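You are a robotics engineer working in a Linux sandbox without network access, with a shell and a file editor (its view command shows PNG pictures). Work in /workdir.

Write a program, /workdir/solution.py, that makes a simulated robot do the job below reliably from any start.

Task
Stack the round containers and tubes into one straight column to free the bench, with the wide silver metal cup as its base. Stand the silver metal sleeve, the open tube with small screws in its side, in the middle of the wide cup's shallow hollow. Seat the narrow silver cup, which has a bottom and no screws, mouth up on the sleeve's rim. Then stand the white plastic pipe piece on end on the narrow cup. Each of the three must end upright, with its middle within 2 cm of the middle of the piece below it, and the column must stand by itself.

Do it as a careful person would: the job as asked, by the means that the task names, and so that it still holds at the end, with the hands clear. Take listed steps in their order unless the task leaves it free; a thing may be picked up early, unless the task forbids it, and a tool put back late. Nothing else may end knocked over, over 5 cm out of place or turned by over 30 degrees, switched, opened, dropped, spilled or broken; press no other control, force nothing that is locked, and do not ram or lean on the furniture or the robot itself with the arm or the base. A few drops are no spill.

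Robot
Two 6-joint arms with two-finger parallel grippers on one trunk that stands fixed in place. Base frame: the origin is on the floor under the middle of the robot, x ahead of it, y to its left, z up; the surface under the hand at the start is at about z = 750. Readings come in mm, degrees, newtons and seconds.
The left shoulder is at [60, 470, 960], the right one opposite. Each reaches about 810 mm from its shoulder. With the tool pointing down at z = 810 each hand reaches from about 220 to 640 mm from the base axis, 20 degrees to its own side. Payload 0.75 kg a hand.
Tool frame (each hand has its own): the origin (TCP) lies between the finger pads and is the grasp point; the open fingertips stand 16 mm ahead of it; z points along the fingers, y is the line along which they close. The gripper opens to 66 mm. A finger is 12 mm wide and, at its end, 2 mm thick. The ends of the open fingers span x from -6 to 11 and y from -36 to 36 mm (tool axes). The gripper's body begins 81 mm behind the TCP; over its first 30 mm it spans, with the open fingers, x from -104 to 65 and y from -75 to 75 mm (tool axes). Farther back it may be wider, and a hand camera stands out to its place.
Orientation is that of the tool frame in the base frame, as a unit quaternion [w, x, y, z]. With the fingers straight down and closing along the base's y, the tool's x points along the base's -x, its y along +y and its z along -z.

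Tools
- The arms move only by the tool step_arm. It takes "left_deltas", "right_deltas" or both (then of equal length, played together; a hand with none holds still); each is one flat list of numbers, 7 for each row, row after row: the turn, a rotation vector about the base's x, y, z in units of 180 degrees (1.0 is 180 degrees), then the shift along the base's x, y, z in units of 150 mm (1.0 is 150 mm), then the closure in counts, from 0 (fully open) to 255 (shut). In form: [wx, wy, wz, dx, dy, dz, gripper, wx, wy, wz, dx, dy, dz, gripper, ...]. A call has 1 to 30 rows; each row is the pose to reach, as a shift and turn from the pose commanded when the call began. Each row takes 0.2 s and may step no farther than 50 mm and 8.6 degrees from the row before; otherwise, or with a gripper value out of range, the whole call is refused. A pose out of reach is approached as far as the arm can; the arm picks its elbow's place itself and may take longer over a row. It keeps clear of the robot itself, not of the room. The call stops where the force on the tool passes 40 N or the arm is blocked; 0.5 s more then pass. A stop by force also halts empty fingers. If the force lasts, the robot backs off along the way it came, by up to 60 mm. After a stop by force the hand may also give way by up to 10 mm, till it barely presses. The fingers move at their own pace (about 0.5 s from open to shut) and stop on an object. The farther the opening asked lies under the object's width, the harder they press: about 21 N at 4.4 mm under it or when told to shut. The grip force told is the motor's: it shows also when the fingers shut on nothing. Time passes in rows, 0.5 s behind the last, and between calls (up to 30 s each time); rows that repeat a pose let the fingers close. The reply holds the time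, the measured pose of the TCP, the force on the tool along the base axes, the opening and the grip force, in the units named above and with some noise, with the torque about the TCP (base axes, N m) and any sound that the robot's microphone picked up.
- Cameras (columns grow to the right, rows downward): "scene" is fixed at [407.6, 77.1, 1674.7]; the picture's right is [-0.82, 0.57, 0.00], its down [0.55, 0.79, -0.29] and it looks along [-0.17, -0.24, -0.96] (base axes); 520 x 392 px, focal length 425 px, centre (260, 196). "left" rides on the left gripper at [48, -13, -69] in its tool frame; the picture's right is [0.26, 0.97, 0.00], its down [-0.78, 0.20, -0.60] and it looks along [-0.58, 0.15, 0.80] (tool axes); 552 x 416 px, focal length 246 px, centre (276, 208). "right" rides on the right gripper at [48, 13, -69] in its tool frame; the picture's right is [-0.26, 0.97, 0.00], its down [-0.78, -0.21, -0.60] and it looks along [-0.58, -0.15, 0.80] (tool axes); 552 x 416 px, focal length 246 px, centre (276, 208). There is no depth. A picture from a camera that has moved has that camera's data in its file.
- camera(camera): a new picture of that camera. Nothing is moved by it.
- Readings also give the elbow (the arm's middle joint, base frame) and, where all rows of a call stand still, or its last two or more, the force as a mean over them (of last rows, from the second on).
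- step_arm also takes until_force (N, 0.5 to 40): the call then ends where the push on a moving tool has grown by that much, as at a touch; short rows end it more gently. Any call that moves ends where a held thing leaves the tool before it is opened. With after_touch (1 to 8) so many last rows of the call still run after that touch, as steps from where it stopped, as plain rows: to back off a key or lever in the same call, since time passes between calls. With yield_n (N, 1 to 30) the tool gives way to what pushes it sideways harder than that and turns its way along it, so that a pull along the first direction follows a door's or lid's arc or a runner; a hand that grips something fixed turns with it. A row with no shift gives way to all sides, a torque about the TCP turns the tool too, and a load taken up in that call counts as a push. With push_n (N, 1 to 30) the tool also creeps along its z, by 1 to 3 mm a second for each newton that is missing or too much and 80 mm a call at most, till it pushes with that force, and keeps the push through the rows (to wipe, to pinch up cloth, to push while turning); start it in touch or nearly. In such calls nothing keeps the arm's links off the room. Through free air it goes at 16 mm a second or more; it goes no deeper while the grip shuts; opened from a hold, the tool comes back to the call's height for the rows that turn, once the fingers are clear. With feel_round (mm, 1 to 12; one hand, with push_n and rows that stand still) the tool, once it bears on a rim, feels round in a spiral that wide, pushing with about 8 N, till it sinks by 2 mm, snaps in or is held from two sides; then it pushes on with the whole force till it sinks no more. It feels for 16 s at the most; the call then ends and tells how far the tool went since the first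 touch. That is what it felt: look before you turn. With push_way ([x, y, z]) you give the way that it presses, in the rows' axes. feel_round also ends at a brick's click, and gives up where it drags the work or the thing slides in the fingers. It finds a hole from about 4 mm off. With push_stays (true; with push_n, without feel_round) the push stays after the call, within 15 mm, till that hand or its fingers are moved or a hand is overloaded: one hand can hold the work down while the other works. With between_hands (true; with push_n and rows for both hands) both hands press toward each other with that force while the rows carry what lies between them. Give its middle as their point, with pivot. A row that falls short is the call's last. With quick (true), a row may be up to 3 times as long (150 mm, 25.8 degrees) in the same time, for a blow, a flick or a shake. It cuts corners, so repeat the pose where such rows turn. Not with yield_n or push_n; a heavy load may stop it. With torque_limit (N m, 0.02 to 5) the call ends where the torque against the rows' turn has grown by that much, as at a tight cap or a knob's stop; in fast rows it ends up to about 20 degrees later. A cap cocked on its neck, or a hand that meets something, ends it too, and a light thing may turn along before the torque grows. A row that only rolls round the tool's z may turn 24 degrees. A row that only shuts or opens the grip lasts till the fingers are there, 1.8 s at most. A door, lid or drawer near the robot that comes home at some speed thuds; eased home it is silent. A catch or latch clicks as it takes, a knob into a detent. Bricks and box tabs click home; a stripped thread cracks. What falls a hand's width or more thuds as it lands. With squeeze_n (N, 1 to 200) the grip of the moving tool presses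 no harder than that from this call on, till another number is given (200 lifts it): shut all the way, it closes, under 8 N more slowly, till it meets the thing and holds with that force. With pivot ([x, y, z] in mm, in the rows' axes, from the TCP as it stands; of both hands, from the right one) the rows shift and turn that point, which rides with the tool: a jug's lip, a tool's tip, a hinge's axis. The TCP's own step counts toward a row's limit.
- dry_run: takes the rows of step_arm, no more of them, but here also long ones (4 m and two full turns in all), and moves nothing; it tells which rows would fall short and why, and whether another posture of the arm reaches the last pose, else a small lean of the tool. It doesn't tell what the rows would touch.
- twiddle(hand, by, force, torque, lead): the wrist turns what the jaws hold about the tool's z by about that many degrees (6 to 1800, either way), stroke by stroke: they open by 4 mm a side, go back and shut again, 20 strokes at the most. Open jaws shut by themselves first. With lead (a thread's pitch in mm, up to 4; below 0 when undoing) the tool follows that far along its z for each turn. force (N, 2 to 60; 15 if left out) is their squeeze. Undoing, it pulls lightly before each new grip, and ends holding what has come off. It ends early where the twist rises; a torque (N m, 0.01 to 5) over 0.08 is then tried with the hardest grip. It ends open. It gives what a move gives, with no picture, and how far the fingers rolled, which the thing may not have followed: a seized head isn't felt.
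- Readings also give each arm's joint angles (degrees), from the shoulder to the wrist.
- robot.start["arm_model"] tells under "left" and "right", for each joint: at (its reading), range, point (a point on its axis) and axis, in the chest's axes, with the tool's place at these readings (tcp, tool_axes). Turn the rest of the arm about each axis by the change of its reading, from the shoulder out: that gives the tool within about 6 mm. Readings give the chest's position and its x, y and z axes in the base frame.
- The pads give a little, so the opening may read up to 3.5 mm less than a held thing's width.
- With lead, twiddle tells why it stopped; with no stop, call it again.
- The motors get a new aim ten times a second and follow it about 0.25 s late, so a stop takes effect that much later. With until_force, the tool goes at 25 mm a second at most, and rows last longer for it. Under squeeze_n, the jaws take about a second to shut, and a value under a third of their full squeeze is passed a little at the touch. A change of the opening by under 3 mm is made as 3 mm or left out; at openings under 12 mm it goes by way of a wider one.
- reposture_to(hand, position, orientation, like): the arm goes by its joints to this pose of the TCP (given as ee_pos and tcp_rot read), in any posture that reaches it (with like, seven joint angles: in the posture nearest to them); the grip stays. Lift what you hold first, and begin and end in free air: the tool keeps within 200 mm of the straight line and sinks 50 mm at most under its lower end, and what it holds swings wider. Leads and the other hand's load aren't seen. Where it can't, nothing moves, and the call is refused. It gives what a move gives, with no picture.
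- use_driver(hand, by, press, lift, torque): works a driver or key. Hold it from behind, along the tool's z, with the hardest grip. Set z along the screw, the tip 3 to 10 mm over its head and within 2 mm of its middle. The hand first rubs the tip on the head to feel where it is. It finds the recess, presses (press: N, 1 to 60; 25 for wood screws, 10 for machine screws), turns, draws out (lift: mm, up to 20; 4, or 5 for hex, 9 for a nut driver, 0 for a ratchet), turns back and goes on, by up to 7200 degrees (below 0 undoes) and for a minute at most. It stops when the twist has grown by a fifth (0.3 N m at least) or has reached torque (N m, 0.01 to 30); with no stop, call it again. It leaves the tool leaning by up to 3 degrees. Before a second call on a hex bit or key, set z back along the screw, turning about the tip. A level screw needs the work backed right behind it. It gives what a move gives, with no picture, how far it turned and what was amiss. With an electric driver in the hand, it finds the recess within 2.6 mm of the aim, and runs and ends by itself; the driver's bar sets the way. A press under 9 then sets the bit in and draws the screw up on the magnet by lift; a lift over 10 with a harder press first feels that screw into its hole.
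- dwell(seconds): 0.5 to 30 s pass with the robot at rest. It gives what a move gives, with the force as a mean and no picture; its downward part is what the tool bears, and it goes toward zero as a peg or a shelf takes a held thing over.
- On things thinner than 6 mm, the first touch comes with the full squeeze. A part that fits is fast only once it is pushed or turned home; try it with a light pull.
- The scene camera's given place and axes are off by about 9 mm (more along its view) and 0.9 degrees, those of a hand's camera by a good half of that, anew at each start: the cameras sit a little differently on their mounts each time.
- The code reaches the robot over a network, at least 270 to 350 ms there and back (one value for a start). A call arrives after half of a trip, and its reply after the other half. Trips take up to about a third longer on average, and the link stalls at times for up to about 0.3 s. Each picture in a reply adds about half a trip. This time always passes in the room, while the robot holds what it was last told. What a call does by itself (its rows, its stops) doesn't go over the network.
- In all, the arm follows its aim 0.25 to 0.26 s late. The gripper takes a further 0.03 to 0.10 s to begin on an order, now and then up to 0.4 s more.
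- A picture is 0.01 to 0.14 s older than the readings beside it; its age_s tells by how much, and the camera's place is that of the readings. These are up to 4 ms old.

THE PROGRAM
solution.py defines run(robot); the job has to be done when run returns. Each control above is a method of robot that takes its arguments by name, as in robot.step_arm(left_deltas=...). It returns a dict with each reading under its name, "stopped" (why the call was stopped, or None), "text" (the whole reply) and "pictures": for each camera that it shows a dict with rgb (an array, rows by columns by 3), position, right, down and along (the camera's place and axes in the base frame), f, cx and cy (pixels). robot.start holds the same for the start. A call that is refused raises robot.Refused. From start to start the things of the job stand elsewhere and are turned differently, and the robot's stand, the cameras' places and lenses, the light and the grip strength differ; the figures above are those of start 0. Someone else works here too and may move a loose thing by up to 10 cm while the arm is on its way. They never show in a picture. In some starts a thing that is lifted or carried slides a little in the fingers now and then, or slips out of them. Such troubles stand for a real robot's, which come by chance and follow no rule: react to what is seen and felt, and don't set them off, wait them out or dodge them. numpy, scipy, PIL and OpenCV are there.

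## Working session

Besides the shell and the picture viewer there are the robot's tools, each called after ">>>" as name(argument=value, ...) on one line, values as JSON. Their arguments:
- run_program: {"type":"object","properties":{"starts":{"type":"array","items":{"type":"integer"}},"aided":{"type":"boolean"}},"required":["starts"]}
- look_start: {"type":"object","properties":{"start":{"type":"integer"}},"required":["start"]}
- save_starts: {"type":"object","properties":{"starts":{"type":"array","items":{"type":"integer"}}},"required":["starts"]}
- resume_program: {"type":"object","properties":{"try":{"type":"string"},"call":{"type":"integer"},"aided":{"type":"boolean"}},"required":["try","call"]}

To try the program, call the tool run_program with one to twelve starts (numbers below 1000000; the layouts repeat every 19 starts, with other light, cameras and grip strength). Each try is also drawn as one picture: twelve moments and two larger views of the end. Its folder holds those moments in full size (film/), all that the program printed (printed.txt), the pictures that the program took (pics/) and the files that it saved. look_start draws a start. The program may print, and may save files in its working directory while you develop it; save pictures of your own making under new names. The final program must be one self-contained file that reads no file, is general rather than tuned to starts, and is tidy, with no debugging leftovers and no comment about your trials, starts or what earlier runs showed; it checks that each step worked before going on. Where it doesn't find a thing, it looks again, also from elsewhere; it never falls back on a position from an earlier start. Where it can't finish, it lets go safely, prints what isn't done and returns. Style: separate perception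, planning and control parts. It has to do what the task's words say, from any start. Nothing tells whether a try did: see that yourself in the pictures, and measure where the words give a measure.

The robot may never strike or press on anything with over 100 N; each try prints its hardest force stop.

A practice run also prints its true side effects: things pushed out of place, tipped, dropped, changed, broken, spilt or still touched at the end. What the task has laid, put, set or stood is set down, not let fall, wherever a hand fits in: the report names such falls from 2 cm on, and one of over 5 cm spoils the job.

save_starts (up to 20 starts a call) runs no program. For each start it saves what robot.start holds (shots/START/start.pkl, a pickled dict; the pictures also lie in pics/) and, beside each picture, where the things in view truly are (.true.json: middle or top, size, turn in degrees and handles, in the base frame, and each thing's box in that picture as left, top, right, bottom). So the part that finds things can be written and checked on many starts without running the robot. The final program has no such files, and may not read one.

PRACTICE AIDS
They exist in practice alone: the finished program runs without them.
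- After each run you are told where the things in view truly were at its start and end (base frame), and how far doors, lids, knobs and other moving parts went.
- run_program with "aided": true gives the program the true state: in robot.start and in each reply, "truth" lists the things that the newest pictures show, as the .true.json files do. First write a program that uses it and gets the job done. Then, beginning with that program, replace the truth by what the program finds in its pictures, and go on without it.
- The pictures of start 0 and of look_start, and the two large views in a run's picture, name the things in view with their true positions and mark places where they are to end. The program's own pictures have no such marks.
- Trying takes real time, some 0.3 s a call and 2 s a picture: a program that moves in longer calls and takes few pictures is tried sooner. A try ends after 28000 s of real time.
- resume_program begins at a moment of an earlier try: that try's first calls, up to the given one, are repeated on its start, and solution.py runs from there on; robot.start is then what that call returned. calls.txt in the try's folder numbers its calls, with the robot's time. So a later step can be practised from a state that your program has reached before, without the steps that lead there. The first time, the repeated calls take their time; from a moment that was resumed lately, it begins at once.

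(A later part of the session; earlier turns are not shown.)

```bash
cd /workdir; cat src/c_estimate.py
```

```text
# ======================================================================================
# Estimation
# ======================================================================================

TIP = np.array([3.7, 0.0, TIP_Z])  # midway between the fingertips, in tool axes


class Chain:
    """The kinematics of one arm's six joints."""

    def __init__(self, model, chest):
        self.moving = [index for index, (low, high) in enumerate(model["range"]) if high > low]
        self.home = np.radians(model["at"])[self.moving]
        self.limits = np.radians(model["range"])[self.moving]
        self.home_points = chest.apply(np.array(model["point"])[self.moving])
        self.home_axes = unit(np.array(model["axis"])[self.moving]) @ chest.R.T
        self.home_tool = chest @ Pose(orthonormal(model["tool_axes"]), np.array(model["tcp"]))
        self.shoulder, elbow, self.home_wrist = self.home_points[[1, 2, 4]]
        self.wrist = self.home_tool.inverse().apply(self.home_wrist)  # in tool axes
        self.span = np.linalg.norm(elbow - self.shoulder) + np.linalg.norm(self.home_wrist - elbow)

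    def frames(self, joints):
        """The tool's pose, and a point and the axis of each joint."""
        link, points, axes = Pose(np.eye(3), np.zeros(3)), [], []
        for point, axis, angle in zip(self.home_points, self.home_axes, joints - self.home):
            points.append(link.apply(point))
            axes.append(link.R @ axis)
            rotation = turn(angle * axis)
            link = link @ Pose(rotation, point - rotation @ point)
        return link @ self.home_tool, np.array(points), np.array(axes)

    def tool(self, joints):
        return self.frames(joints)[0]

    def solve(self, goal, joints):
        """The joint angles near `joints` that put the tool at `goal`, or None."""
        scale = np.array([1.0] * 3 + [200.0] * 3)
        for _ in range(40):
            tool, points, axes = self.frames(joints)
            error = scale * np.r_[goal.p - tool.p, turn_between(tool.R, goal.R)]
            if np.abs(error).max() < 0.01:
                return joints
            rates = scale * np.hstack([np.cross(axes, tool.p - points), axes])
            step = np.linalg.solve(rates @ rates.T + np.eye(6), rates @ error)
            joints = joints + step * min(1.0, 0.4 / np.abs(step).max())
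        return None


@dataclass(frozen=True)
class View:
    """A hand camera's picture, with the joint readings at which it was taken."""
    hand: str
    joints: np.ndarray
    picture: Picture


class Clutter:
    """Where other things stand on the bench; one height is taken for all of them."""

    HEIGHT, FAR = 190.0, 200.0

    def __init__(self):
        self.votes = np.zeros(GRID_SIZE)
        self.room = np.full(GRID_SIZE, self.FAR)

    def add(self, evidence):
        self.votes += evidence
        taken = cv2.morphologyEx((self.votes > 0).astype(np.uint8), cv2.MORPH_OPEN, np.ones((5, 5), np.uint8))
        outside, inside = (cv2.distanceTransform(mask, cv2.DIST_L2, 5) for mask in (1 - taken, taken))
        self.room = GRID_CELL * np.minimum(outside - inside, self.FAR / GRID_CELL)

    def distance(self, points, bench):
        """How near the nearest of the points comes; negative inside."""
        cells = (points[points[:, 2] < bench + self.HEIGHT, :2] - GRID_CORNER) / GRID_CELL
        return lookup(self.room, cells[:, ::-1]).min(initial=self.FAR)


class Estimate:
    """A Kalman filter over the errors of the joint readings, the turn of the hand cameras on their
    mounts, the height of the bench and the places of the pieces."""

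    JOINT_ERROR = np.array([1.2, 1.5, 1.5, 2.5, 2.5, 2.5]) * DEG
    JOINT_DRIFT = 0.12 * DEG  # how much these errors change in a move of 100 mm
    BENCH = 18

    def __init__(self, chains):
        self.chains = chains
        self.mounts = {}
        self.levels = {}  # for each piece whose place is known, the height of its top over the bench
        self.axes = {}    # and its axis, which is either upright or level
        self.clutter = Clutter()
        self.last_seen_from = {}
        self.state = np.zeros(27)
        self.state[self.BENCH] = BENCH_Z
        self.covariance = np.diag(np.r_[np.tile(np.r_[self.JOINT_ERROR, [0.35 * DEG] * 3], 2), 2.0, np.ones(8)] ** 2)

    @staticmethod
    def hand_slots(hand):
        return 9 * HANDS.index(hand) + np.arange(9)

    @staticmethod
    def piece_slots(shape):
        return 19 + 2 * COLUMN.index(shape) + np.arange(2)

    @property
    def bench(self):
        return self.state[self.BENCH]

    def joint_errors(self, hand):
        return self.state[self.hand_slots(hand)[:6]]

    def tool(self, hand, joints):
        return self.chains[hand].tool(joints + self.joint_errors(hand))

    def mount(self, hand):
        rotation = turn(self.state[self.hand_slots(hand)[6:]])
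        return Pose(rotation, TIP - rotation @ TIP) @ self.mounts[hand]

    def camera(self, hand, joints):
        return self.tool(hand, joints) @ self.mount(hand)

    def piece(self, shape):
        if shape not in self.levels:
            return None
        return Piece(shape, np.r_[self.state[self.piece_slots(shape)], self.bench + self.levels[shape]], self.axes[shape])

    def pieces(self, but=None):
        return [self.piece(shape) for shape in self.levels if shape is not but]

    def put(self, shape, place, level, spread, axis=UP):
        """Take the piece's top to be within about `spread` of `place`, whatever was known of it."""
        slots = self.piece_slots(shape)
        self.levels[shape], self.axes[shape] = level, axis
        self.state[slots] = place[:2]
        self.covariance[slots, :] = self.covariance[:, slots] = 0
        self.covariance[slots, slots] = spread ** 2

    def lay(self, piece, spread):
        self.put(piece.shape, piece.top, piece.shape.radius, spread, forward(heading_of(piece.axis)))

    def forget(self, shape):
        self.levels.pop(shape, None)

    def loosen(self, shape, spread):
        """Allow for the piece having been pushed by about `spread`."""
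        slots = self.piece_slots(shape)
        self.covariance[slots, slots] += spread ** 2

    def note_move(self, hand, joints):
        travel = np.linalg.norm(joints - self.last_seen_from.get(hand, joints)) * 400
        self.last_seen_from[hand] = joints
        slots = self.hand_slots(hand)[:6]
        self.covariance[slots, slots] += self.JOINT_DRIFT ** 2 * min(travel / 100 + 0.03, 2.0) / 4

    def rates(self, view, point, shape=None):
        """How the place and the lean of something at `point`, as this view shows them, change with the state."""
        tool, points, axes = self.chains[view.hand].frames(view.joints + self.joint_errors(view.hand))
        points, axes = np.vstack([points, np.tile(tool.apply(TIP), (3, 1))]), np.vstack([axes, tool.R.T])
        rates = np.zeros((5, len(self.state)))
        rates[:, self.hand_slots(view.hand)] = -np.hstack([np.cross(axes, point - points), axes[:, :2]]).T
        rates[2, self.BENCH] = 1
        if shape:
            rates[[0, 1], self.piece_slots(shape)] = 1
        return rates

    def doubt(self, view, point, shape=None):
        """How far off along x, y and z, and how much leaning, something at `point` may appear in this view."""
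        rates = self.rates(view, point, shape)
        spread = 2.5 * np.sqrt(np.diag(rates @ self.covariance @ rates.T))
        return spread[:3], max(spread[3:].max(), 1.5 * DEG)

    def absorb(self, view, sighting, limit=25.0):
        """Learn from a sighting, unless it is too far from what is expected."""
        shape = sighting.piece.shape
        noise = sighting.noise(view.picture)
        in_camera = sighting.piece.moved(view.picture.pose.inverse())
        before = self.state.copy()
        for _ in range(3):
            seen, top = in_camera.moved(self.camera(view.hand, view.joints)), self.piece(shape).top
            rates = self.rates(view, top, shape)
            axis = forward(heading_of(seen.axis)) if seen.lies else UP
            error = np.r_[seen.top - top, np.cross(axis, seen.axis)[:2]] + rates @ (self.state - before)
            weight = np.linalg.inv(rates @ self.covariance @ rates.T + noise)
            gain = self.covariance @ rates.T @ weight
            self.state = before + gain @ error
        self.last = (error, error @ weight @ error)  # DEV
        if error @ weight @ error > limit:
            self.state = before
            return False
        self.axes[shape] = axis
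        self.covariance -= gain @ rates @ self.covariance
        self.covariance = (self.covariance + self.covariance.T) / 2
        return True


class Tracker:
    """Keeps the estimate in step with what the pictures show."""

    FAR = 420.0   # a missing piece is only taken to be found when it is seen from nearer than this
    NEAR = 300.0  # and from nearer than this, a sighting overrules what was known

    def __init__(self, estimate):
        self.estimate = estimate
        self.handled = set()   # the pieces that have been in a hand, and so may stand on the column
        self.last_places = {}  # of the pieces that have gone missing
        self.unconfirmed = []  # places where a piece seemed to lie, but no second look has found it
        self.screw_votes = np.zeros(60)
        self.end_votes = {}    # for each lying piece, how surely its top is the end that is taken for it

    def screws(self, shape):
        """The heading of the line of the piece's screws, if it has any and they have been seen."""
        return self.screw_votes.argmax() * 3 * DEG if shape is SLEEVE and self.screw_votes.max() > 1 else None

    def seat(self, shape):
        """Where the piece's foot belongs."""
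        return self.estimate.piece(BELOW[shape]).top - sinks(shape) * UP

    def offset(self, shape):
        """How far the piece is from the middle of the one below it; infinite unless it stands on that one."""
        below = self.estimate.piece(BELOW[shape])
        if below is None or self.estimate.levels.get(shape) != column_level(shape):
            return np.inf
        return apart(self.estimate.piece(shape).top, below.top)

    def lose(self, shape, place=None):
        self.last_places[shape] = self.estimate.piece(shape).top if place is None else place
        self.estimate.forget(shape)
        if shape is SLEEVE:
            self.screw_votes[:] = 0

    def levels(self, shape):
        return sorted({shape.height, column_level(shape) if shape in self.handled else shape.height})

    def wanted(self, shapes):
        return [(shape, self.estimate.bench + level) for shape in shapes for level in self.levels(shape)]

    def adopt(self, piece, spread):
        """Take the piece to stand where it was seen, with the lower part of the column if it stands that high."""
        estimate, shape = self.estimate, piece.shape
        level = min(self.levels(shape), key=lambda level: abs(estimate.bench + level - piece.top[2]))
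        lower = COLUMN[:COLUMN.index(shape)] if level > shape.height else ()
        for other in estimate.pieces():
            in_the_way = other.shape not in lower and apart(other.top, piece.top) < max(other.shape.radius, shape.radius)
            if other.shape is shape or in_the_way:
                self.lose(other.shape)
        for part in lower:
            if estimate.piece(part) is None or apart(estimate.piece(part).top, piece.top) > SLEEVE.radius:
                estimate.put(part, piece.top, column_level(part), spread)
        estimate.put(shape, piece.top, level, spread)

    def overview(self, picture, shapes):
        """Look for these pieces in a picture of the scene camera."""
        for sighting in identify(picture, self.wanted(shapes), 20.0, 2 * DEG, self.estimate.pieces()).values():
            self.adopt(sighting.piece, 16.0)

    def favour(self, view, sighting):
        """What speaks for a sighting, or against it, given where that piece is thought to be."""
        shape, expected = sighting.piece.shape, self.estimate.piece(sighting.piece.shape)
        if expected is None:
            return 0.0
        distance = np.linalg.norm(sighting.piece.top - expected.top)
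        if distance < np.clip(np.linalg.norm(self.estimate.doubt(view, expected.top, shape)[0]), 15, 45):
            return 0.15
        return 0.0 if distance < 120 else -0.15

    def scan(self, view, held=None):
        """Tell apart the pieces in a hand camera's picture; gives the shapes that were seen."""
        estimate, picture = self.estimate, view.picture
        picture.pose = estimate.camera(view.hand, view.joints)
        slack, lean = estimate.doubt(view, picture.pose.apply(np.array([0, 0, 250.0])))
        slack, lean = np.clip(slack[2], 8, 25), min(lean, 5 * DEG)
        fixed = [piece for piece in estimate.pieces() if piece.lies or self.is_stacked(piece.shape)] + ([held] if held else [])
        loose = [shape for shape in COLUMN if all(shape is not piece.shape for piece in fixed)]
        seen = set()
        for shape, sighting in identify(picture, self.wanted(loose), slack, lean, fixed, partial(self.favour, view)).items():
            disputed = estimate.piece(shape) is not None or any(rivals(picture, sighting.piece, other) for other in estimate.pieces())
            if estimate.piece(shape) is not None and estimate.absorb(view, sighting):
                seen.add(shape)
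            elif sighting.is_telling(picture, self.NEAR if disputed else self.FAR):
                self.adopt(sighting.piece, 60.0)
                if estimate.absorb(view, sighting):
                    seen.add(shape)
                else:
                    self.lose(shape)
            if shape is SLEEVE and shape in seen:
                self.screw_votes += screw_evidence(picture, sighting.piece, estimate.pieces(but=shape))
        picture.pose = estimate.camera(view.hand, view.joints)
        estimate.clutter.add(clutter_evidence(picture, estimate.bench))
        return seen

    def scan_fallen(self, view, shape):
        """Look for the piece lying on its side."""
        estimate = self.estimate
        for sighting in find_fallen(view.picture, shape, estimate.bench, estimate.pieces()):
            if all(apart(sighting.piece.middle, place) > 20 for place in self.unconfirmed):
                self.unconfirmed.append(sighting.piece.middle)
                estimate.lay(sighting.piece, 60.0)
                if estimate.absorb(view, sighting):
                    self.end_votes[shape] = 0.0
                    self.weigh_ends(view.picture, sighting.piece)
                    return
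                estimate.forget(shape)

    def weigh_ends(self, picture, piece):
        """Take the other end of a lying piece for its top where the pictures speak for that."""
        shape = piece.shape
        votes = self.end_votes.get(shape, 0.0) + end_evidence(picture, piece, self.estimate.pieces(but=shape))
        print("   ends", votes)  # DEV
        if votes < 0:
            self.estimate.lay(self.estimate.piece(shape).flipped, 4.0)
        self.end_votes[shape] = abs(votes)

    def is_stacked(self, shape):
        """Whether the piece is part of a column of two or more."""
        return self.offset(shape if shape in BELOW else SLEEVE) < np.inf

    def in_view(self, view, shape, held):
        """Whether enough of the piece's mouth should show past the held piece."""
        places = visible_edges(view.picture, self.estimate.piece(shape), self.estimate.pieces(but=shape) + [held])[2]
        return (places == "mouth").sum() > 18

    def follow(self, view, shape, held=None):
        """Look for the piece where it should be; tells whether it is there."""
        estimate, picture = self.estimate, view.picture
        picture.pose = estimate.camera(view.hand, view.joints)
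        expected, others = estimate.piece(shape), estimate.pieces(but=shape) + ([held] if held else [])
        slack, lean = estimate.doubt(view, expected.top, shape)
        for slack in (max(slack.max(), 4.0), max(slack.max(), 12.0)):
            sighting = fit_piece(picture, expected, others, slack, 6 * DEG if expected.lies else lean)
            if sighting and sighting.is_clear:
                break
        else:
            return False
        if not estimate.absorb(view, sighting):
            estimate.loosen(shape, slack)
            if not estimate.absorb(view, sighting):
                return False
        if expected.lies:
            self.unconfirmed.clear()
            self.weigh_ends(picture, sighting.piece)
        elif shape is SLEEVE and held is None:
            self.screw_votes += screw_evidence(picture, sighting.piece, others)
        return True

    def in_hand(self, view, held):
        """The held piece in the camera's axes, or None; `held` is how it last lay there."""
        camera = view.picture.pose
        sighting = fit_held(view.picture, held.moved(camera), camera @ self.estimate.mount(view.hand).inverse())
        return sighting.piece.moved(camera.inverse()) if sighting and sighting.score > 0.4 else None
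```

```bash
cd /workdir; cat src/f_job.py
```

```text
@dataclass
class Load:
    """A piece in a hand."""
    arm: Arm
    in_camera: Piece
    origin: np.ndarray
    fit_to_stack: bool  # held upright and deep enough in the fingers

    @property
    def shape(self):
        return self.in_camera.shape

    @property
    def in_tool(self):
        return self.in_camera.moved(self.arm.estimate.mount(self.arm.hand))

    @property
    def piece(self):
        return self.in_tool.moved(self.arm.pose)


class Job:
    """Builds the column piece by piece.  After any trouble it looks at how things stand and goes on from there."""

    PATIENCE = 30     # troubles before giving up
    OFF_CENTRE = 9.0  # a piece that ends farther off the one below it is set again
    # The way of a foot into a close mouth, as (height over the mouth, shift away from the arm, share of the lean).
    ENTRY = ((4.0, 3.0, 1.0), (-0.5, -1.5, 1.0), (-3.8, -3.0, 0.5), (-7.5, -3.5, 0.0), (-17.0, -2.5, 0.0))

    def __init__(self, robot):
        self.robot = robot
        start = robot.start
        chest = Pose(orthonormal(start["chest axes"]), np.array(start["chest position"]))
        self.estimate = Estimate({hand: Chain(start["arm_model"][hand], chest) for hand in HANDS})
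        self.tracker = Tracker(self.estimate)
        self.planner = Planner(self.estimate)
        self.arms = {hand: Arm(robot, hand, self.planner) for hand in HANDS}
        for hand, arm in self.arms.items():
            self.estimate.mounts[hand] = fit_mount(start["pictures"][hand], arm.read_mount, arm.width)[0]
        self.load = None
        self.dropped = set()  # pieces that have to be set down again, wherever they have landed

    # ---- the order of the work ----

    def work(self):
        troubles = 0
        while self.next_shape() and troubles < self.PATIENCE:
            try:
                self.recover()
                self.search()
                if self.next_shape():
                    self.load = self.load or self.fetch(self.next_shape())
                    self.deliver()
                else:
                    top = self.estimate.piece(PIPE).top
                    self.survey(self.make_way_for(self.planner.nearest_hand(top)), PIPE)
            except Trouble as trouble:
                print(f"Looking again: {trouble}.")
                troubles += trouble.weight
            else:
                troubles += 0.5

    def next_shape(self):
        return self.load.shape if self.load else self.lowest_missing()

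    def lowest_missing(self):
        """The lowest piece that does not yet stand where it belongs."""
        for shape, above in zip(COLUMN[1:], COLUMN[2:] + (None,)):
            covered = above is not None and self.tracker.offset(above) < np.inf
            if (self.tracker.offset(shape) > self.OFF_CENTRE or shape in self.dropped) and not covered:
                return shape
        return None

    def recover(self):
        """Open and withdraw a hand that has lost its piece or never got hold of it."""
        if self.load and not self.load.arm.grips(self.load.shape):
            self.tracker.lose(self.load.shape, self.load.piece.top)
            self.dropped |= set() if fits_closely(self.load.shape) else {self.load.shape}
            self.load = None
        for arm in self.arms.values():
            arm.ease()
            if arm.closure and not self.load:
                if arm.width > 2:
                    arm.set_fingers(0)
                self.withdraw(arm)
                arm.set_fingers(0)

    def finish(self):
        """Leave the hands empty and clear, and tell how the job stands."""
        for step in (self.recover, self.put_back, self.abandon, *(partial(self.park, arm) for arm in self.arms.values())):
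            try:
                step()
            except Trouble as trouble:
                print(f"While clearing the hands: {trouble}.")
        for shape in COLUMN[1:]:
            offset = self.tracker.offset(shape)
            if offset <= 20:
                print(f"The {shape.name} stands {offset:.0f} mm from the middle of the {BELOW[shape].name}.")
            else:
                print(f"Not done: the {shape.name} does not stand in the middle of the {BELOW[shape].name}.")

    # ---- getting about ----

    def travel(self, arm, goal):
        """Take an empty hand to the goal over everything, and a loaded one low over the bench."""
        if self.load:
            self.lift()
            arm.follow(paced(self.planner.carrying(arm.hand, self.load.in_tool, arm.pose, goal), 110.0))
        else:
            level = self.planner.travel_level()
            over = [self.planner.within_reach(arm.hand, raised_to(pose, level)) for pose in (arm.pose, goal)]
            arm.go(*over, *([goal] if goal.apply(TIP)[2] < level else []), speed=200.0)

    def lift(self):
        arm = self.load.arm
        height = self.planner.clearing(arm.hand, self.load.in_tool, arm.pose)
        if height > 5:
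            arm.go(arm.pose.shifted(height * UP), speed=45.0)

    def withdraw(self, arm):
        arm.go(backed_off(arm.pose, 35), speed=35.0)
        arm.go(self.planner.within_reach(arm.hand, backed_off(arm.pose, STAND_OFF - 35)), speed=90.0)

    def park(self, arm):
        shoulder = arm.chain.shoulder
        goal = hand_pose(np.array([shoulder[0] + 190, 0.85 * shoulder[1], self.estimate.bench + 300]), 0, 0)
        if np.linalg.norm(arm.pose.p - goal.p) > 60:
            self.travel(arm, goal)

    def make_way_for(self, hand):
        for other in HANDS:
            if other != hand:
                self.park(self.arms[other])
        return self.arms[hand]

    # ---- looking ----

    def missing(self, shapes=COLUMN):
        shapes = [BELOW[self.load.shape]] if self.load else shapes
        return [shape for shape in shapes if self.estimate.piece(shape) is None]

    def overview(self):
        if self.missing():
            shot = self.robot.camera(camera="scene")["pictures"]["scene"]
            self.tracker.overview(Picture(shot, read_camera(shot)), self.missing())

    def search(self):
        """Look from one place after another until it is known where the pieces are."""
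        self.overview()
        if not self.missing():
            return
        around = self.tracker.last_places.get(self.missing()[0], np.r_[np.mean(BENCH_AREA, axis=1), 0])
        for hand, pose in self.planner.sweep([self.load.arm.hand] if self.load else HANDS, around):
            arm = self.make_way_for(hand)
            self.travel(arm, pose)
            view = arm.view()
            self.tracker.scan(view, self.load and self.load.piece)
            self.overview()
            for shape in self.missing():
                if shape in BELOW and shape in self.tracker.last_places:
                    self.tracker.scan_fallen(view, shape)
            if not self.missing():
                return
        self.tracker.unconfirmed.clear()
        shape = self.next_shape()
        if shape and (needed := self.missing([BELOW[shape], shape])):
            raise Setback(f"the {needed[0].name} is nowhere to be seen")

    def look_at(self, arm, shape, around=False):
        """Check that the piece is where it should be; with `around`, also what kind it is and what else is in view."""
        view, expected = arm.view(), self.estimate.piece(shape)
        seen = around and shape in self.tracker.scan(view)
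        if not seen and self.estimate.piece(shape) and not self.tracker.follow(view, shape):
            self.tracker.lose(shape)
        piece = self.estimate.piece(shape)
        if piece is None or (not around and np.linalg.norm(piece.top - expected.top) > 12):
            self.withdraw(arm)
            self.tracker.scan(arm.view())
            raise Trouble(f"the {shape.name} is not where it was")
        return piece

    def look_at_load(self):
        """See how the held piece lies in the hand."""
        load, view = self.load, self.load.arm.view()
        in_camera = self.tracker.in_hand(view, load.in_camera)
        if in_camera is None:
            load.fit_to_stack = False
            raise Trouble(f"the {load.shape.name} is not to be seen in the hand")
        load.in_camera = in_camera
        return view

    # ---- taking a piece ----

    def choose_grip(self, shape, former=None):
        piece = self.estimate.piece(shape)
        if piece is None or self.estimate.piece(BELOW[shape]) is None:
            raise Trouble("a piece is not where it was")
        if piece.lies:
            grip = self.planner.righting(piece, former)
        else:
            grip = self.planner.grip(piece, self.tracker.seat(shape), self.tracker.screws(shape), former)
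        if grip is None:
            self.tracker.lose(shape)
            raise Setback(f"no hand can take the {shape.name} where it is")
        return grip

    def survey(self, arm, shape):
        """Look from some way off at the top of a standing piece, or at an end of a lying one."""
        piece = self.estimate.piece(shape)
        pose = self.planner.end_view(arm.hand, piece) if piece.lies else self.planner.lookout(arm.hand, piece.top, 130.0)
        if pose:
            self.travel(arm, pose)
            self.look_at(arm, shape, around=True)

    def approach(self, shape):
        """Look and plan by turns, until a hand stands over the piece with a grip that suits what it has seen."""
        grip, surveyed, gap = self.choose_grip(shape), set(), LOOK_OFF
        for _ in range(10):
            arm, before = self.make_way_for(grip.hand), self.estimate.piece(shape)
            if grip.hand not in surveyed:
                surveyed.add(grip.hand)
                self.survey(arm, shape if before.lies else BELOW[shape])
                grip, gap = self.choose_grip(shape, grip), LOOK_OFF
                continue
            self.travel(arm, self.planner.within_reach(arm.hand, backed_off(grip.pose(before), gap)))
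            piece = self.look_at(arm, shape, around=True)
            former, grip = grip, self.choose_grip(shape, grip)
            print(grip.hand, grip.tilt / DEG, grip.heading / DEG, grip.by_foot, self.planner.cost, self.tracker.screws(shape), self.tracker.screw_votes.max())  # DEV
            if gap == STAND_OFF and grip.resembles(former) and apart(piece.top, before.top) < 15:
                return arm, grip
            gap = STAND_OFF if grip.hand == former.hand else LOOK_OFF
        raise Trouble(f"no steady way to take the {shape.name} was found")

    def fetch(self, shape):
        arm, grip = self.approach(shape)
        piece = self.estimate.piece(shape)
        for gap in (60, 42) if piece.lies else (55, 32):
            arm.go(backed_off(grip.pose(piece), gap), speed=60.0)
            arm.settle(backed_off(grip.pose(piece), gap), 1.5, 3.0)
            piece = self.look_at(arm, shape)
        arm.settle(backed_off(grip.pose(piece), 30), 0.8, 2.0)
        for gap in (13, 0):
            goal = backed_off(grip.pose(piece), gap)
            arm.go(goal, speed=25.0)
            if (goal.p - arm.pose.p) @ goal.R[:, 2] > 5:
                self.withdraw(arm)
                raise Trouble(f"a finger came down on the {shape.name}")
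        arm.settle(goal, 1.5, 2.5, tries=2)
        held = grip.held(self.look_at(arm, shape), arm.pose)
        arm.set_fingers(255)
        print("width", arm.width, "held", held.top, held.axis)  # DEV
        self.tracker.lose(shape)
        if not arm.grips(shape):
            raise Trouble(f"the fingers did not shut on the {shape.name}")
        self.tracker.handled.add(shape)
        self.dropped.discard(shape)
        return Load(arm, held.moved(self.estimate.mount(arm.hand).inverse()), piece.middle, not piece.lies)

    # ---- setting it down ----

    def deliver(self):
        """Stand the held piece on the column; one that is not held well for that goes back on the bench."""
        load, shape, heading = self.load, self.load.shape, None
        if load.fit_to_stack and shape is self.lowest_missing():
            self.lift()
            view, foot = self.look_at_load(), self.tracker.seat(shape)
            if (load.in_tool.top - TIP) @ load.in_tool.axis > GRIP_DEPTH / 2:
                cost, heading = self.planner.placing(load.arm.hand, load.in_tool, foot)
                relay_cost, halfway = self.planner.relay(load.arm.hand, load.origin, foot)
                if relay_cost < cost:
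                    load.origin, heading = halfway, None
        if heading is None:
            self.put_back()
            return
        self.bring_over(view, heading)
        if fits_closely(shape):
            self.lead_in(heading)
        else:
            self.hover(heading, sinks(shape) + 9)
        self.lower(Seat(self.tracker.seat(shape), heading))
        self.let_go(column_level(shape))
        self.look_at(load.arm, shape)

    def bring_over(self, view, heading):
        """Carry the piece to over the column, by way of a place from which the column's top can be checked."""
        load, base = self.load, BELOW[self.load.shape]

        def over():
            pose = place_pose(load.in_tool, self.tracker.seat(load.shape), heading)
            return raised_to(pose, self.planner.carry_level(load.shape), load.in_tool.foot)

        for pose in islice(self.planner.side_views(view, load.in_tool, self.estimate.piece(base), over()), 2):
            self.travel(load.arm, pose)
            if self.tracker.follow(self.look_at_load(), base, load.piece):
                load.arm.go(over(), speed=60.0)
                return
        self.tracker.lose(base)
        raise Trouble(f"the {base.name} is not where it was")

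    def hover(self, heading, height, ahead=0.0, lean=0.0):
        """Hold the piece at this height over its seat, and correct that by what the camera shows."""
        load = self.load

        def goal():
            return Seat(self.tracker.seat(load.shape) + ahead * forward(heading), heading, lean).pose(load.in_tool, height)

        load.arm.go(goal(), speed=35.0)
        for _ in range(3):
            before = goal()
            load.arm.settle(before, 1.0, 2.0, tries=3)
            view = self.look_at_load()
            shown = [part for part in COLUMN[:COLUMN.index(load.shape)] if self.tracker.in_view(view, part, load.piece)]
            if shown and not self.tracker.follow(view, shown[-1], load.piece):
                raise Trouble(f"the {shown[-1].name} is not to be seen under the {load.shape.name}")
            if np.linalg.norm(goal().p - before.p) < 2.0:
                break
        load.arm.settle(goal(), 0.7, 1.5, tries=4)
        if apart(load.piece.foot, goal().apply(load.in_tool.foot)) > 3:
            raise Trouble(f"the {load.shape.name} could not be centred over the column")

    def lead_in(self, heading):
        """A close fit goes in leaning, low edge first; that edge centres the cup, and the piece is righted in it."""
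        load, depth = self.load, sinks(self.load.shape)
        self.hover(heading, depth + load.shape.radius * np.sin(ENTRY_LEAN) + 5, 4.0, ENTRY_LEAN)
        mouth = self.tracker.seat(load.shape) + depth * UP
        self.estimate.loosen(BELOW[load.shape], 3.0)
        for height, ahead, share in self.ENTRY:
            seat = Seat(mouth + ahead * forward(heading), heading, share * ENTRY_LEAN)
            for _ in range(2):
                load.arm.go(seat.pose(load.in_tool, height), speed=15.0)
                print("   entry", height, load.piece.foot - mouth)  # DEV
                if load.piece.foot[2] - mouth[2] < height + 3.5:
                    break
            else:
                raise Trouble(f"the {load.shape.name} caught on the rim")

    def lower(self, seat):
        """Lower the piece until it rests on the seat."""
        load = self.load
        if load.piece.foot[2] - seat.foot[2] > 12:
            load.arm.go(seat.pose(load.in_tool, 7.0), speed=25.0)
            load.arm.settle(seat.pose(load.in_tool, 6.0), 1.0, 2.0, tries=2)
        for _ in range(3):
            load.arm.go(seat.pose(load.in_tool, -1.5), speed=15.0)
            load.in_camera = self.tracker.in_hand(load.arm.view(), load.in_camera) or load.in_camera
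            gap, lean = load.piece.foot[2] - seat.foot[2], angle_between(load.piece.axis, UP) - abs(seat.lean)
            print("   lower", load.piece.foot - seat.foot, load.piece.axis[:2] / DEG, load.arm.force)  # DEV
            if gap < 1.5 and abs(lean) < 5 * DEG:
                return
        if gap > 5 and load.fit_to_stack:
            raise Trouble(f"the {load.shape.name} does not come down on its seat")

    def let_go(self, level):
        load, self.load = self.load, None
        if load.piece.lies:
            self.estimate.lay(load.piece, 5.0)
        else:
            self.estimate.put(load.shape, load.piece.foot, level, 3.0)
        load.arm.set_fingers(0)
        self.withdraw(load.arm)

    def put_back(self):
        """Set the held piece, if there is one, on the bench: upright if the hand can do that."""
        load = self.load
        if load:
            load.fit_to_stack = False
            seat = self.planner.resting(load.arm.hand, load.in_tool, load.origin)[1]
            if seat is None:
                raise Setback(f"there is no room to put the {load.shape.name} down")
            print("   seat", seat.foot, seat.heading / DEG, seat.lean / DEG)  # DEV
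            self.travel(load.arm, seat.pose(load.in_tool, LOW_GAP))
            load.in_camera = self.tracker.in_hand(load.arm.view(), load.in_camera) or load.in_camera
            self.lower(seat)
            self.let_go(load.shape.height)
            self.look_at(load.arm, load.shape)

    def abandon(self):
        """Lower a piece that is still held straight down as far as it goes, and let go of it."""
        if self.load:
            arm, drop = self.load.arm, self.load.piece.outline[:, 2].min() - self.estimate.bench
            with suppress(Trouble):
                arm.go(arm.pose.shifted(-drop * UP), speed=20.0)
            self.let_go(self.load.shape.height)


def run(robot):
    job = Job(robot)
    job.work()
    job.finish()
```

```bash
cd /workdir; sed -n 1,330p src/b_percept.py
```

```text
# ======================================================================================
# Perception
# ======================================================================================

TIP_Z, TIP_X, TIP_THICKNESS = 16.0, (-1.2, 8.7), 1.8  # a fingertip, in tool axes
FINGER_FRONT = np.array([0.207, 0.427, -1.0])  # how its outline runs back from there
FINGER_BACK = np.array([-0.351, 0.097, -1.0])


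class Picture:
    """A camera picture with its edge fields and the pose (right, down, along) it was taken from."""

    def __init__(self, shot, pose):
        self.pose = pose
        self.f = shot["f"]
        self.centre = np.array([shot["cx"], shot["cy"]]) - 0.5
        self.rgb = shot["rgb"].astype(np.float32) + 1
        self.size = np.array(self.rgb.shape[1::-1])
        grey = self.rgb.mean(axis=2)
        self.grey = np.sqrt(grey / np.percentile(grey, 80)).astype(np.float32)
        self.slope, self.grain = edge_slope(self.grey, 0.7)
        self.direction = edge_direction(self.slope, self.grain)
        self.soft_direction = edge_direction(*edge_slope(self.grey, 1.3))
        self.blocked = np.zeros(grey.shape, np.uint8)

    def local(self, points):
        return (points - self.pose.p) @ self.pose.R

    def project(self, points):
        local = self.local(points)
        return local[..., :2] / np.maximum(local[..., 2:], 1.0) * self.f + self.centre

    def project_edge(self, points, tangents):
        """Pixels of edge points, and the edge's normals there."""
        pixels = self.project(points)
        run = unit(self.project(points + 0.1 * tangents) - pixels + 1e-12)
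        return pixels, np.stack([-run[:, 1], run[:, 0]], axis=1)

    def normal_rates(self, points, normals):
        """How far each point moves along its normal, in pixels, for each mm that it is shifted."""
        local = self.local(points)
        depth = np.maximum(local[:, 2:], 1.0)
        rates = np.hstack([normals, -(normals * local[:, :2]).sum(1, keepdims=True) / depth])
        return (rates * self.f / depth) @ self.pose.R.T

    def shows(self, pixels):
        inside = ((pixels > 3) & (pixels < self.size - 4)).all(axis=-1)
        return inside & (lookup(self.blocked, pixels) == 0)

    def block_fingers(self, tool, width):
        for side in (-1, 1):
            front, back = finger_corners(width, side)
            outline = np.array([front + 55 * FINGER_FRONT * [1, side, 1], front, front - [0, side * TIP_THICKNESS, 0],
                                back, back + 70 * FINGER_BACK * [1, side, 1], [0, side * 150, -50]])
            corners = np.clip(self.project(tool.apply(outline)), -5000, 5000)
            cv2.fillPoly(self.blocked, [np.round(corners).astype(np.int32)], 1)
        self.blocked = cv2.dilate(self.blocked, np.ones((7, 7), np.uint8))

    def nearest_edges(self, pixels, normals, rising, reach):
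        """Offset along each normal to the best edge within `reach`, and how clear that edge is (0 to 1)."""
        steps = np.arange(-reach - 0.25, reach + 0.3, 0.25)
        slopes = (sample(self.slope, pixels[:, None] + steps[:, None] * normals[:, None]) * normals[:, None]).sum(-1)
        slopes = np.where(rising[:, None], slopes, np.abs(slopes))
        before, middle, after = slopes[:, :-2], slopes[:, 1:-1], slopes[:, 2:]
        clarity = np.where((middle > before) & (middle >= after) & (middle > 0),
                           middle ** 2 / (middle ** 2 + self.grain ** 2), 0)
        best = (clarity * np.exp(-0.25 * (steps[1:-1] / reach) ** 2)).argmax(axis=1)
        a, b, c, clear = (v[np.arange(len(pixels)), best] for v in (before, middle, after, clarity))
        vertex = np.clip(0.5 * (c - a) / np.maximum(2 * b - a - c, 1e-9), -0.5, 0.5)
        return steps[best + 1] + 0.25 * vertex, clear


def best_first(options):
    return sorted(options, key=lambda option: -option[0])


def sample(image, pixels):
    grid = np.clip(pixels, -10, 2000).astype(np.float32).reshape(pixels.shape[0], -1, 2)
    values = cv2.remap(image, grid, None, cv2.INTER_CUBIC, borderMode=cv2.BORDER_REPLICATE)
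    return values.reshape(pixels.shape[:-1] + image.shape[2:])


def lookup(image, pixels):
    columns = np.clip(pixels[..., 0] + 0.5, 0, image.shape[1] - 1).astype(int)
    rows = np.clip(pixels[..., 1] + 0.5, 0, image.shape[0] - 1).astype(int)
    return image[rows, columns]


def edge_slope(grey, blur):
    """The brightness gradient, and the size under which it is mostly grain."""
    smooth = cv2.GaussianBlur(grey, (0, 0), blur)
    slope = np.dstack(np.gradient(smooth)[::-1]).astype(np.float32)
    return slope, 2.0 * float(np.median(np.linalg.norm(slope, axis=2))) + 0.004 / blur


def edge_direction(slope, grain):
    return slope / np.sqrt((slope ** 2).sum(-1, keepdims=True) + grain ** 2)


def agreement(directions, normals, rising):
    """1 where a clear edge runs as expected, about 0 on plain or cluttered ground."""
    along = (directions * normals).sum(-1)
    return np.where(rising, along * np.abs(along), 2 * along ** 2 - (directions ** 2).sum(-1))


# ---- the camera's place on its hand, from the fingertips that it sees ----

def finger_corners(width, side):
    return (np.array([TIP_X[1], side * (width / 2 + TIP_THICKNESS), TIP_Z]),
            np.array([TIP_X[0], side * width / 2, TIP_Z]))


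def finger_outline(width):
    """Points and tangents along both fingertips, in tool axes; the normals point off the fingers."""
    points, tangents = [], []
    for side in (-1, 1):
        front, back = finger_corners(width, side)
        for start, run, lengths, sense in ((front, FINGER_FRONT * [1, side, 1], np.linspace(2, 22, 16), -side),
                                           (back, np.array([1.0, 0, 0]), np.linspace(1.5, 8.4, 12), -side),
                                           (back, FINGER_BACK * [1, side, 1], np.linspace(2, 26, 16), side)):
            points.append(start + lengths[:, None] * run)
            tangents.append(np.tile(sense * run, (len(lengths), 1)))
    return np.vstack(points), np.vstack(tangents)


def fit_mount(shot, mount, width):
    """The camera's pose in tool axes, starting from `mount`, and how well the fingertips match it."""
    picture = Picture(shot, mount)
    points, tangents = finger_outline(width)
    rising = np.ones(len(points), bool)
    _, normals = picture.project_edge(points, tangents)
    grid = np.meshgrid(np.arange(-14, 14.1), np.arange(-14, 14.1), np.arange(-28, 28.1, 2))
    shifts = np.stack(grid, -1).reshape(-1, 3) @ mount.R.T
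    slopes = lookup(edge_slope(picture.grey, 2.5)[0], picture.project(points - shifts[:, None]))
    picture.pose = mount.shifted(shifts[np.minimum((slopes * normals).sum(-1), 0.05).sum(1).argmax()])
    for reach in (5.0, 3.0, 2.0, 1.5, 1.5):
        pixels, normals = picture.project_edge(points, tangents)
        offsets, clarity = picture.nearest_edges(pixels, normals, rising, reach)
        rates = picture.normal_rates(points, normals)
        rates = np.hstack([rates, np.cross(points - picture.pose.p, rates)])
        weights = clarity / (1 + (2 * offsets / reach) ** 2) / 0.6 ** 2
        prior = np.array([1e-3] * 3 + [(0.4 * DEG) ** -2] * 3)
        drift = np.r_[np.zeros(3), turn_between(mount.R, picture.pose.R)]
        step = -np.linalg.solve((rates.T * weights) @ rates + np.diag(prior),
                                rates.T @ (weights * offsets) + prior * drift)
        picture.pose = Pose(turn(step[3:]) @ picture.pose.R, picture.pose.p + step[:3])
    return picture.pose, float(np.mean(clarity * (np.abs(offsets) < 0.7)))


# ---- the pose of a piece whose place is roughly known ----

@dataclass(frozen=True)
class Sighting:
    piece: Piece
    information: np.ndarray  # on (shift of the top, turn of the axis), from this picture alone
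    mouth: float             # how well the mouth's edge matches, up to 1
    body: float              # how well the other edges match, up to 1
    seen: float              # the share of the mouth that is in view

    @property
    def score(self):
        share = min(self.seen, 0.25) * 2
        return share * self.mouth + (1 - share) * self.body

    @property
    def is_clear(self):
        if self.piece.lies or self.seen < 0.2:
            return self.body > (0.5 if self.piece.lies else 0.65)
        return self.mouth > 0.2 and max(self.score, self.body) > 0.5

    def is_telling(self, picture, reach):
        """Whether the piece is seen whole, from above and from within `reach`, so that its kind is sure."""
        view = picture.pose.p - self.piece.top
        return self.seen > 0.85 and self.body > 0.5 and np.linalg.norm(view) < min(reach, 2 * view[2])

    def noise(self, picture):
        """Covariance of the errors of the top's place and of the lean about x and y."""
        view = self.piece.top - picture.pose.p
        noise = np.linalg.inv(self.information[:5, :5] + np.diag([1e-3] * 3 + [1.0] * 2))
        noise[:3, :3] += (0.15 ** 2 + view @ view * (0.25 / picture.f) ** 2) * np.eye(3) + 0.006 ** 2 * np.outer(view, view)
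        noise[3:, 3:] += (0.4 * DEG) ** 2 * np.eye(2)
        return noise


def visible_edges(picture, piece, others=()):
    """Points, tangents and places of the piece's edges that the picture can show."""
    shape, eye = piece.shape, picture.pose.p - piece.top
    u, v = across(piece.axis)
    height, beside = eye @ piece.axis, np.array([eye @ u, eye @ v])
    crest = min(shape.rings, key=lambda ring: ring[1])[:2]
    ring, points, tangents, places = circle(72), [], [], []
    for radius, depth, place in shape.rings:
        near_side = ring @ beside > 1.1 * radius
        if place == "foot":
            shown = near_side | (height < -depth - 3)
        elif place == "inside":
            exit_point = radius * ring + depth / max(height + depth, 1.0) * (beside - radius * ring)
            shown = (np.linalg.norm(exit_point, axis=1) < shape.bore - 2) & (height > 0) | (height < -depth - 3)
        else:
            shown = (height > 3) | (near_side & (radius >= shape.radius))
        behind_crest = (place == "mouth") & ((ring @ beside - radius) * (depth - crest[1]) > height * (crest[0] - radius))
        radii, depths = np.where(behind_crest[shown, None], crest, (radius, depth)).T[..., None]
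        points.append(radii * ring[shown] @ [u, v] - depths * piece.axis)
        tangents.append(ring[shown] @ [v, -u])
        faint = (place == "mouth") & (ring[shown] @ beside < -0.8 * height)  # far side, seen at a slant
        places += np.where(faint, "lip", place).tolist()
    if np.linalg.norm(beside) > max(1.5 * shape.radius, 0.2 * abs(height)):
        depths = np.linspace(6, shape.height - 4, 14 if height > np.linalg.norm(beside) else 28)[:, None]
        for side in (-1, 1):
            angle = np.arctan2(beside[1], beside[0]) + side * np.arccos(shape.radius / np.linalg.norm(beside))
            points.append(shape.radius * (np.cos(angle) * u + np.sin(angle) * v) - depths * piece.axis)
            tangents.append(np.tile(piece.axis, (len(depths), 1)))
            places += ["side"] * len(depths)
    points = piece.top + np.vstack(points)
    shown = picture.shows(picture.project(points)) & (picture.local(points)[:, 2] > 15)
    for other in others:
        shown &= ~other.hides(points, picture.pose.p)
    return points[shown], np.vstack(tangents)[shown], np.array(places, str)[shown]


def align_piece(picture, piece, others, slack):
    """Shift the piece by up to `slack` across and along the view to where its edges match best."""
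    points, tangents, places = visible_edges(picture, piece, others)
    if len(points) < 20:
        return piece
    pixels, normals = picture.project_edge(points, tangents)
    local, middle = picture.local(piece.top), picture.project(piece.top)
    scale = picture.f / max(local[2], 30.0)
    reach = min(slack * scale, 45.0)
    steps = np.linspace(-reach, reach, 2 * int(np.ceil(reach / 1.4)) + 1)
    shifts = np.stack(np.meshgrid(steps, steps), -1).reshape(-1, 2)
    zoom = min(slack, 15.0) / np.linalg.norm(local)
    rising = places == "mouth"
    best = (-np.inf, None, None)
    for factor in 1 + np.linspace(-zoom, zoom, 2 * int(zoom * piece.shape.radius * scale / 1.2 + 0.5) + 3):
        moved = (middle + factor * (pixels - middle)) + shifts[:, None]
        scores = agreement(lookup(picture.soft_direction, moved), normals, rising) @ np.where(rising, 1.0, 0.5)
        if scores.max() > best[0]:
            best = (scores.max(), shifts[scores.argmax()], factor)
    _, shift, factor = best
    return replace(piece, top=picture.pose.apply((local + np.r_[shift * local[2] / picture.f, 0]) / factor))


def fit_piece(picture, guess, others=(), slack=6.0, lean=3 * DEG):
    """Fit the piece's edges near `guess`, whose place is good to `slack` and whose axis to `lean`."""
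    piece = align_piece(picture, guess, others, slack)
    prior = np.array([slack ** -2] * 3 + [lean ** -2] * 3)
    for reach in (3.0, 2.5, 2.0, 1.5, 1.25, 1.25):
        points, tangents, places = visible_edges(picture, piece, others)
        if len(points) < 20:
            return None
        pixels, normals = picture.project_edge(points, tangents)
        mouth = places == "mouth"
        offsets, clarity = picture.nearest_edges(pixels, normals, mouth, reach)
        rates = picture.normal_rates(points, normals)
        rates = np.hstack([rates, np.cross(points - piece.top, rates)])
        weights = np.where(mouth, 1.0, 0.5) * clarity / (1 + (2.5 * offsets / reach) ** 2)
        information = (rates.T * weights) @ rates
        drift = np.r_[piece.top - guess.top, np.cross(guess.axis, piece.axis)]
        step = np.linalg.solve(information + np.diag(prior), rates.T @ (weights * offsets) - prior * drift)
        piece = Piece(piece.shape, piece.top + step[:3], turn(step[3:]) @ piece.axis)
    match = agreement(sample(picture.direction, pixels + offsets[:, None] * normals), normals, mouth)
    match = np.maximum(match, 0) * (clarity > 0) * np.exp(-(offsets / 1.1) ** 4)
    return Sighting(piece, information, float(match[mouth].sum() / max(mouth.sum(), 1)),
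                    float(match[~mouth].sum() / max((~mouth).sum(), 1)), float(np.isin(places, ("mouth", "lip")).sum() / 72))


def match_shifts(picture, piece, shifts):
    """How well the piece's edges match, on average, when it is moved by each of the shifts."""
    points, tangents, places = visible_edges(picture, piece)
    if len(points) < 26:
        return np.zeros(len(shifts))
    _, normals = picture.project_edge(points, tangents)
    directions = lookup(picture.soft_direction, picture.project(points + shifts[:, None]))
    weights = np.where(np.isin(places, ("mouth", "side")), 1.0, 0.5)
    return agreement(directions, normals, places == "mouth") @ weights / weights.sum()


def fit_held(picture, piece, tool):
    """Fit a piece that may have slid between the fingers of `tool`, or pivoted about the line between them."""
    grid = np.stack(np.meshgrid(np.arange(-9, 9.1, 0.75), np.arange(-6, 20.1, 0.75)), -1).reshape(-1, 2)
    slides, options = grid @ [np.cross(tool.R[:, 1], piece.axis), -piece.axis], []
    for pivot in np.arange(-24, 25, 2):
        rotation = turn(pivot * DEG * tool.R[:, 1])
        turned = piece.moved(Pose(rotation, tool.p - rotation @ tool.p))
        scores = match_shifts(picture, turned, slides) - 0.002 * (np.linalg.norm(grid, axis=1) + abs(pivot))
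        options.append((scores.max(), replace(turned, top=turned.top + slides[scores.argmax()])))
    guesses = [piece] + [guess for _, guess in best_first(options)[:4]]
    sightings = [sighting for guess in guesses if (sighting := fit_piece(picture, guess, (), 1.5, 2 * DEG))]
    return max(sightings, default=None,
               key=lambda sighting: sighting.score - 0.02 * min(np.linalg.norm(sighting.piece.foot - piece.foot), 3))


# ---- finding the pieces without knowing where they are ----

def ring_spots(picture, radii, level, count):
    """Places on the plane z = `level` where a ring, dark within, of one of these radii may lie."""
    cell = 1.5
    xs, ys = (np.arange(low, high, cell) for low, high in BENCH_AREA)
    plane = np.stack(np.meshgrid(xs, ys, [level]), -1)[:, :, 0]
    pixels = picture.project(plane)
    shown = picture.shows(pixels) & (picture.local(plane)[..., 2] > 20)
    slope = edge_slope(sample(picture.grey, pixels), 1.0)[0] * shown[..., None]
    field = edge_direction(slope, 0.02).astype(np.float32)
    votes = np.zeros(shown.shape, np.float32)
    for radius in radii:
        half = int(radius / cell) + 3
        dx, dy = np.meshgrid(*[np.arange(-half, half + 1) * cell] * 2)
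        distance = np.hypot(dx, dy) + 1e-6
        ring = np.exp(-0.5 * ((distance - radius) / 1.0) ** 2)
        ring /= ring.sum() * distance
        votes = np.maximum(votes, cv2.filter2D(field[..., 0], -1, ring * dx, borderType=cv2.BORDER_CONSTANT)
                           + cv2.filter2D(field[..., 1], -1, ring * dy, borderType=cv2.BORDER_CONSTANT))
    peaks = (votes >= cv2.dilate(votes, np.ones((21, 21), np.uint8))) & (votes > 0.3)
    return plane[peaks][np.argsort(-votes[peaks])[:count]]


def shades(picture, piece):
    """Log colours of the piece's rim and of its inside, against the bench round it."""
    shape, ring = piece.shape, circle(48) @ across(piece.axis)

    def colours(points):
        pixels = picture.project(points)
        pixels = pixels[picture.shows(pixels)]
        return np.log(lookup(picture.rgb, pixels)) if len(pixels) else np.full((1, 3), np.nan)

    around = np.vstack([piece.foot + (shape.radius + gap) * ring for gap in (15, 30, 45)])
    bench = colours(around[~piece.hides(around, picture.pose.p)])
    bench = np.median(bench[bench.sum(1) >= np.median(bench.sum(1))], axis=0) if np.isfinite(bench).all() else bench[0]
    rim = colours(piece.top + (shape.bore + shape.radius) / 2 * ring)
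```

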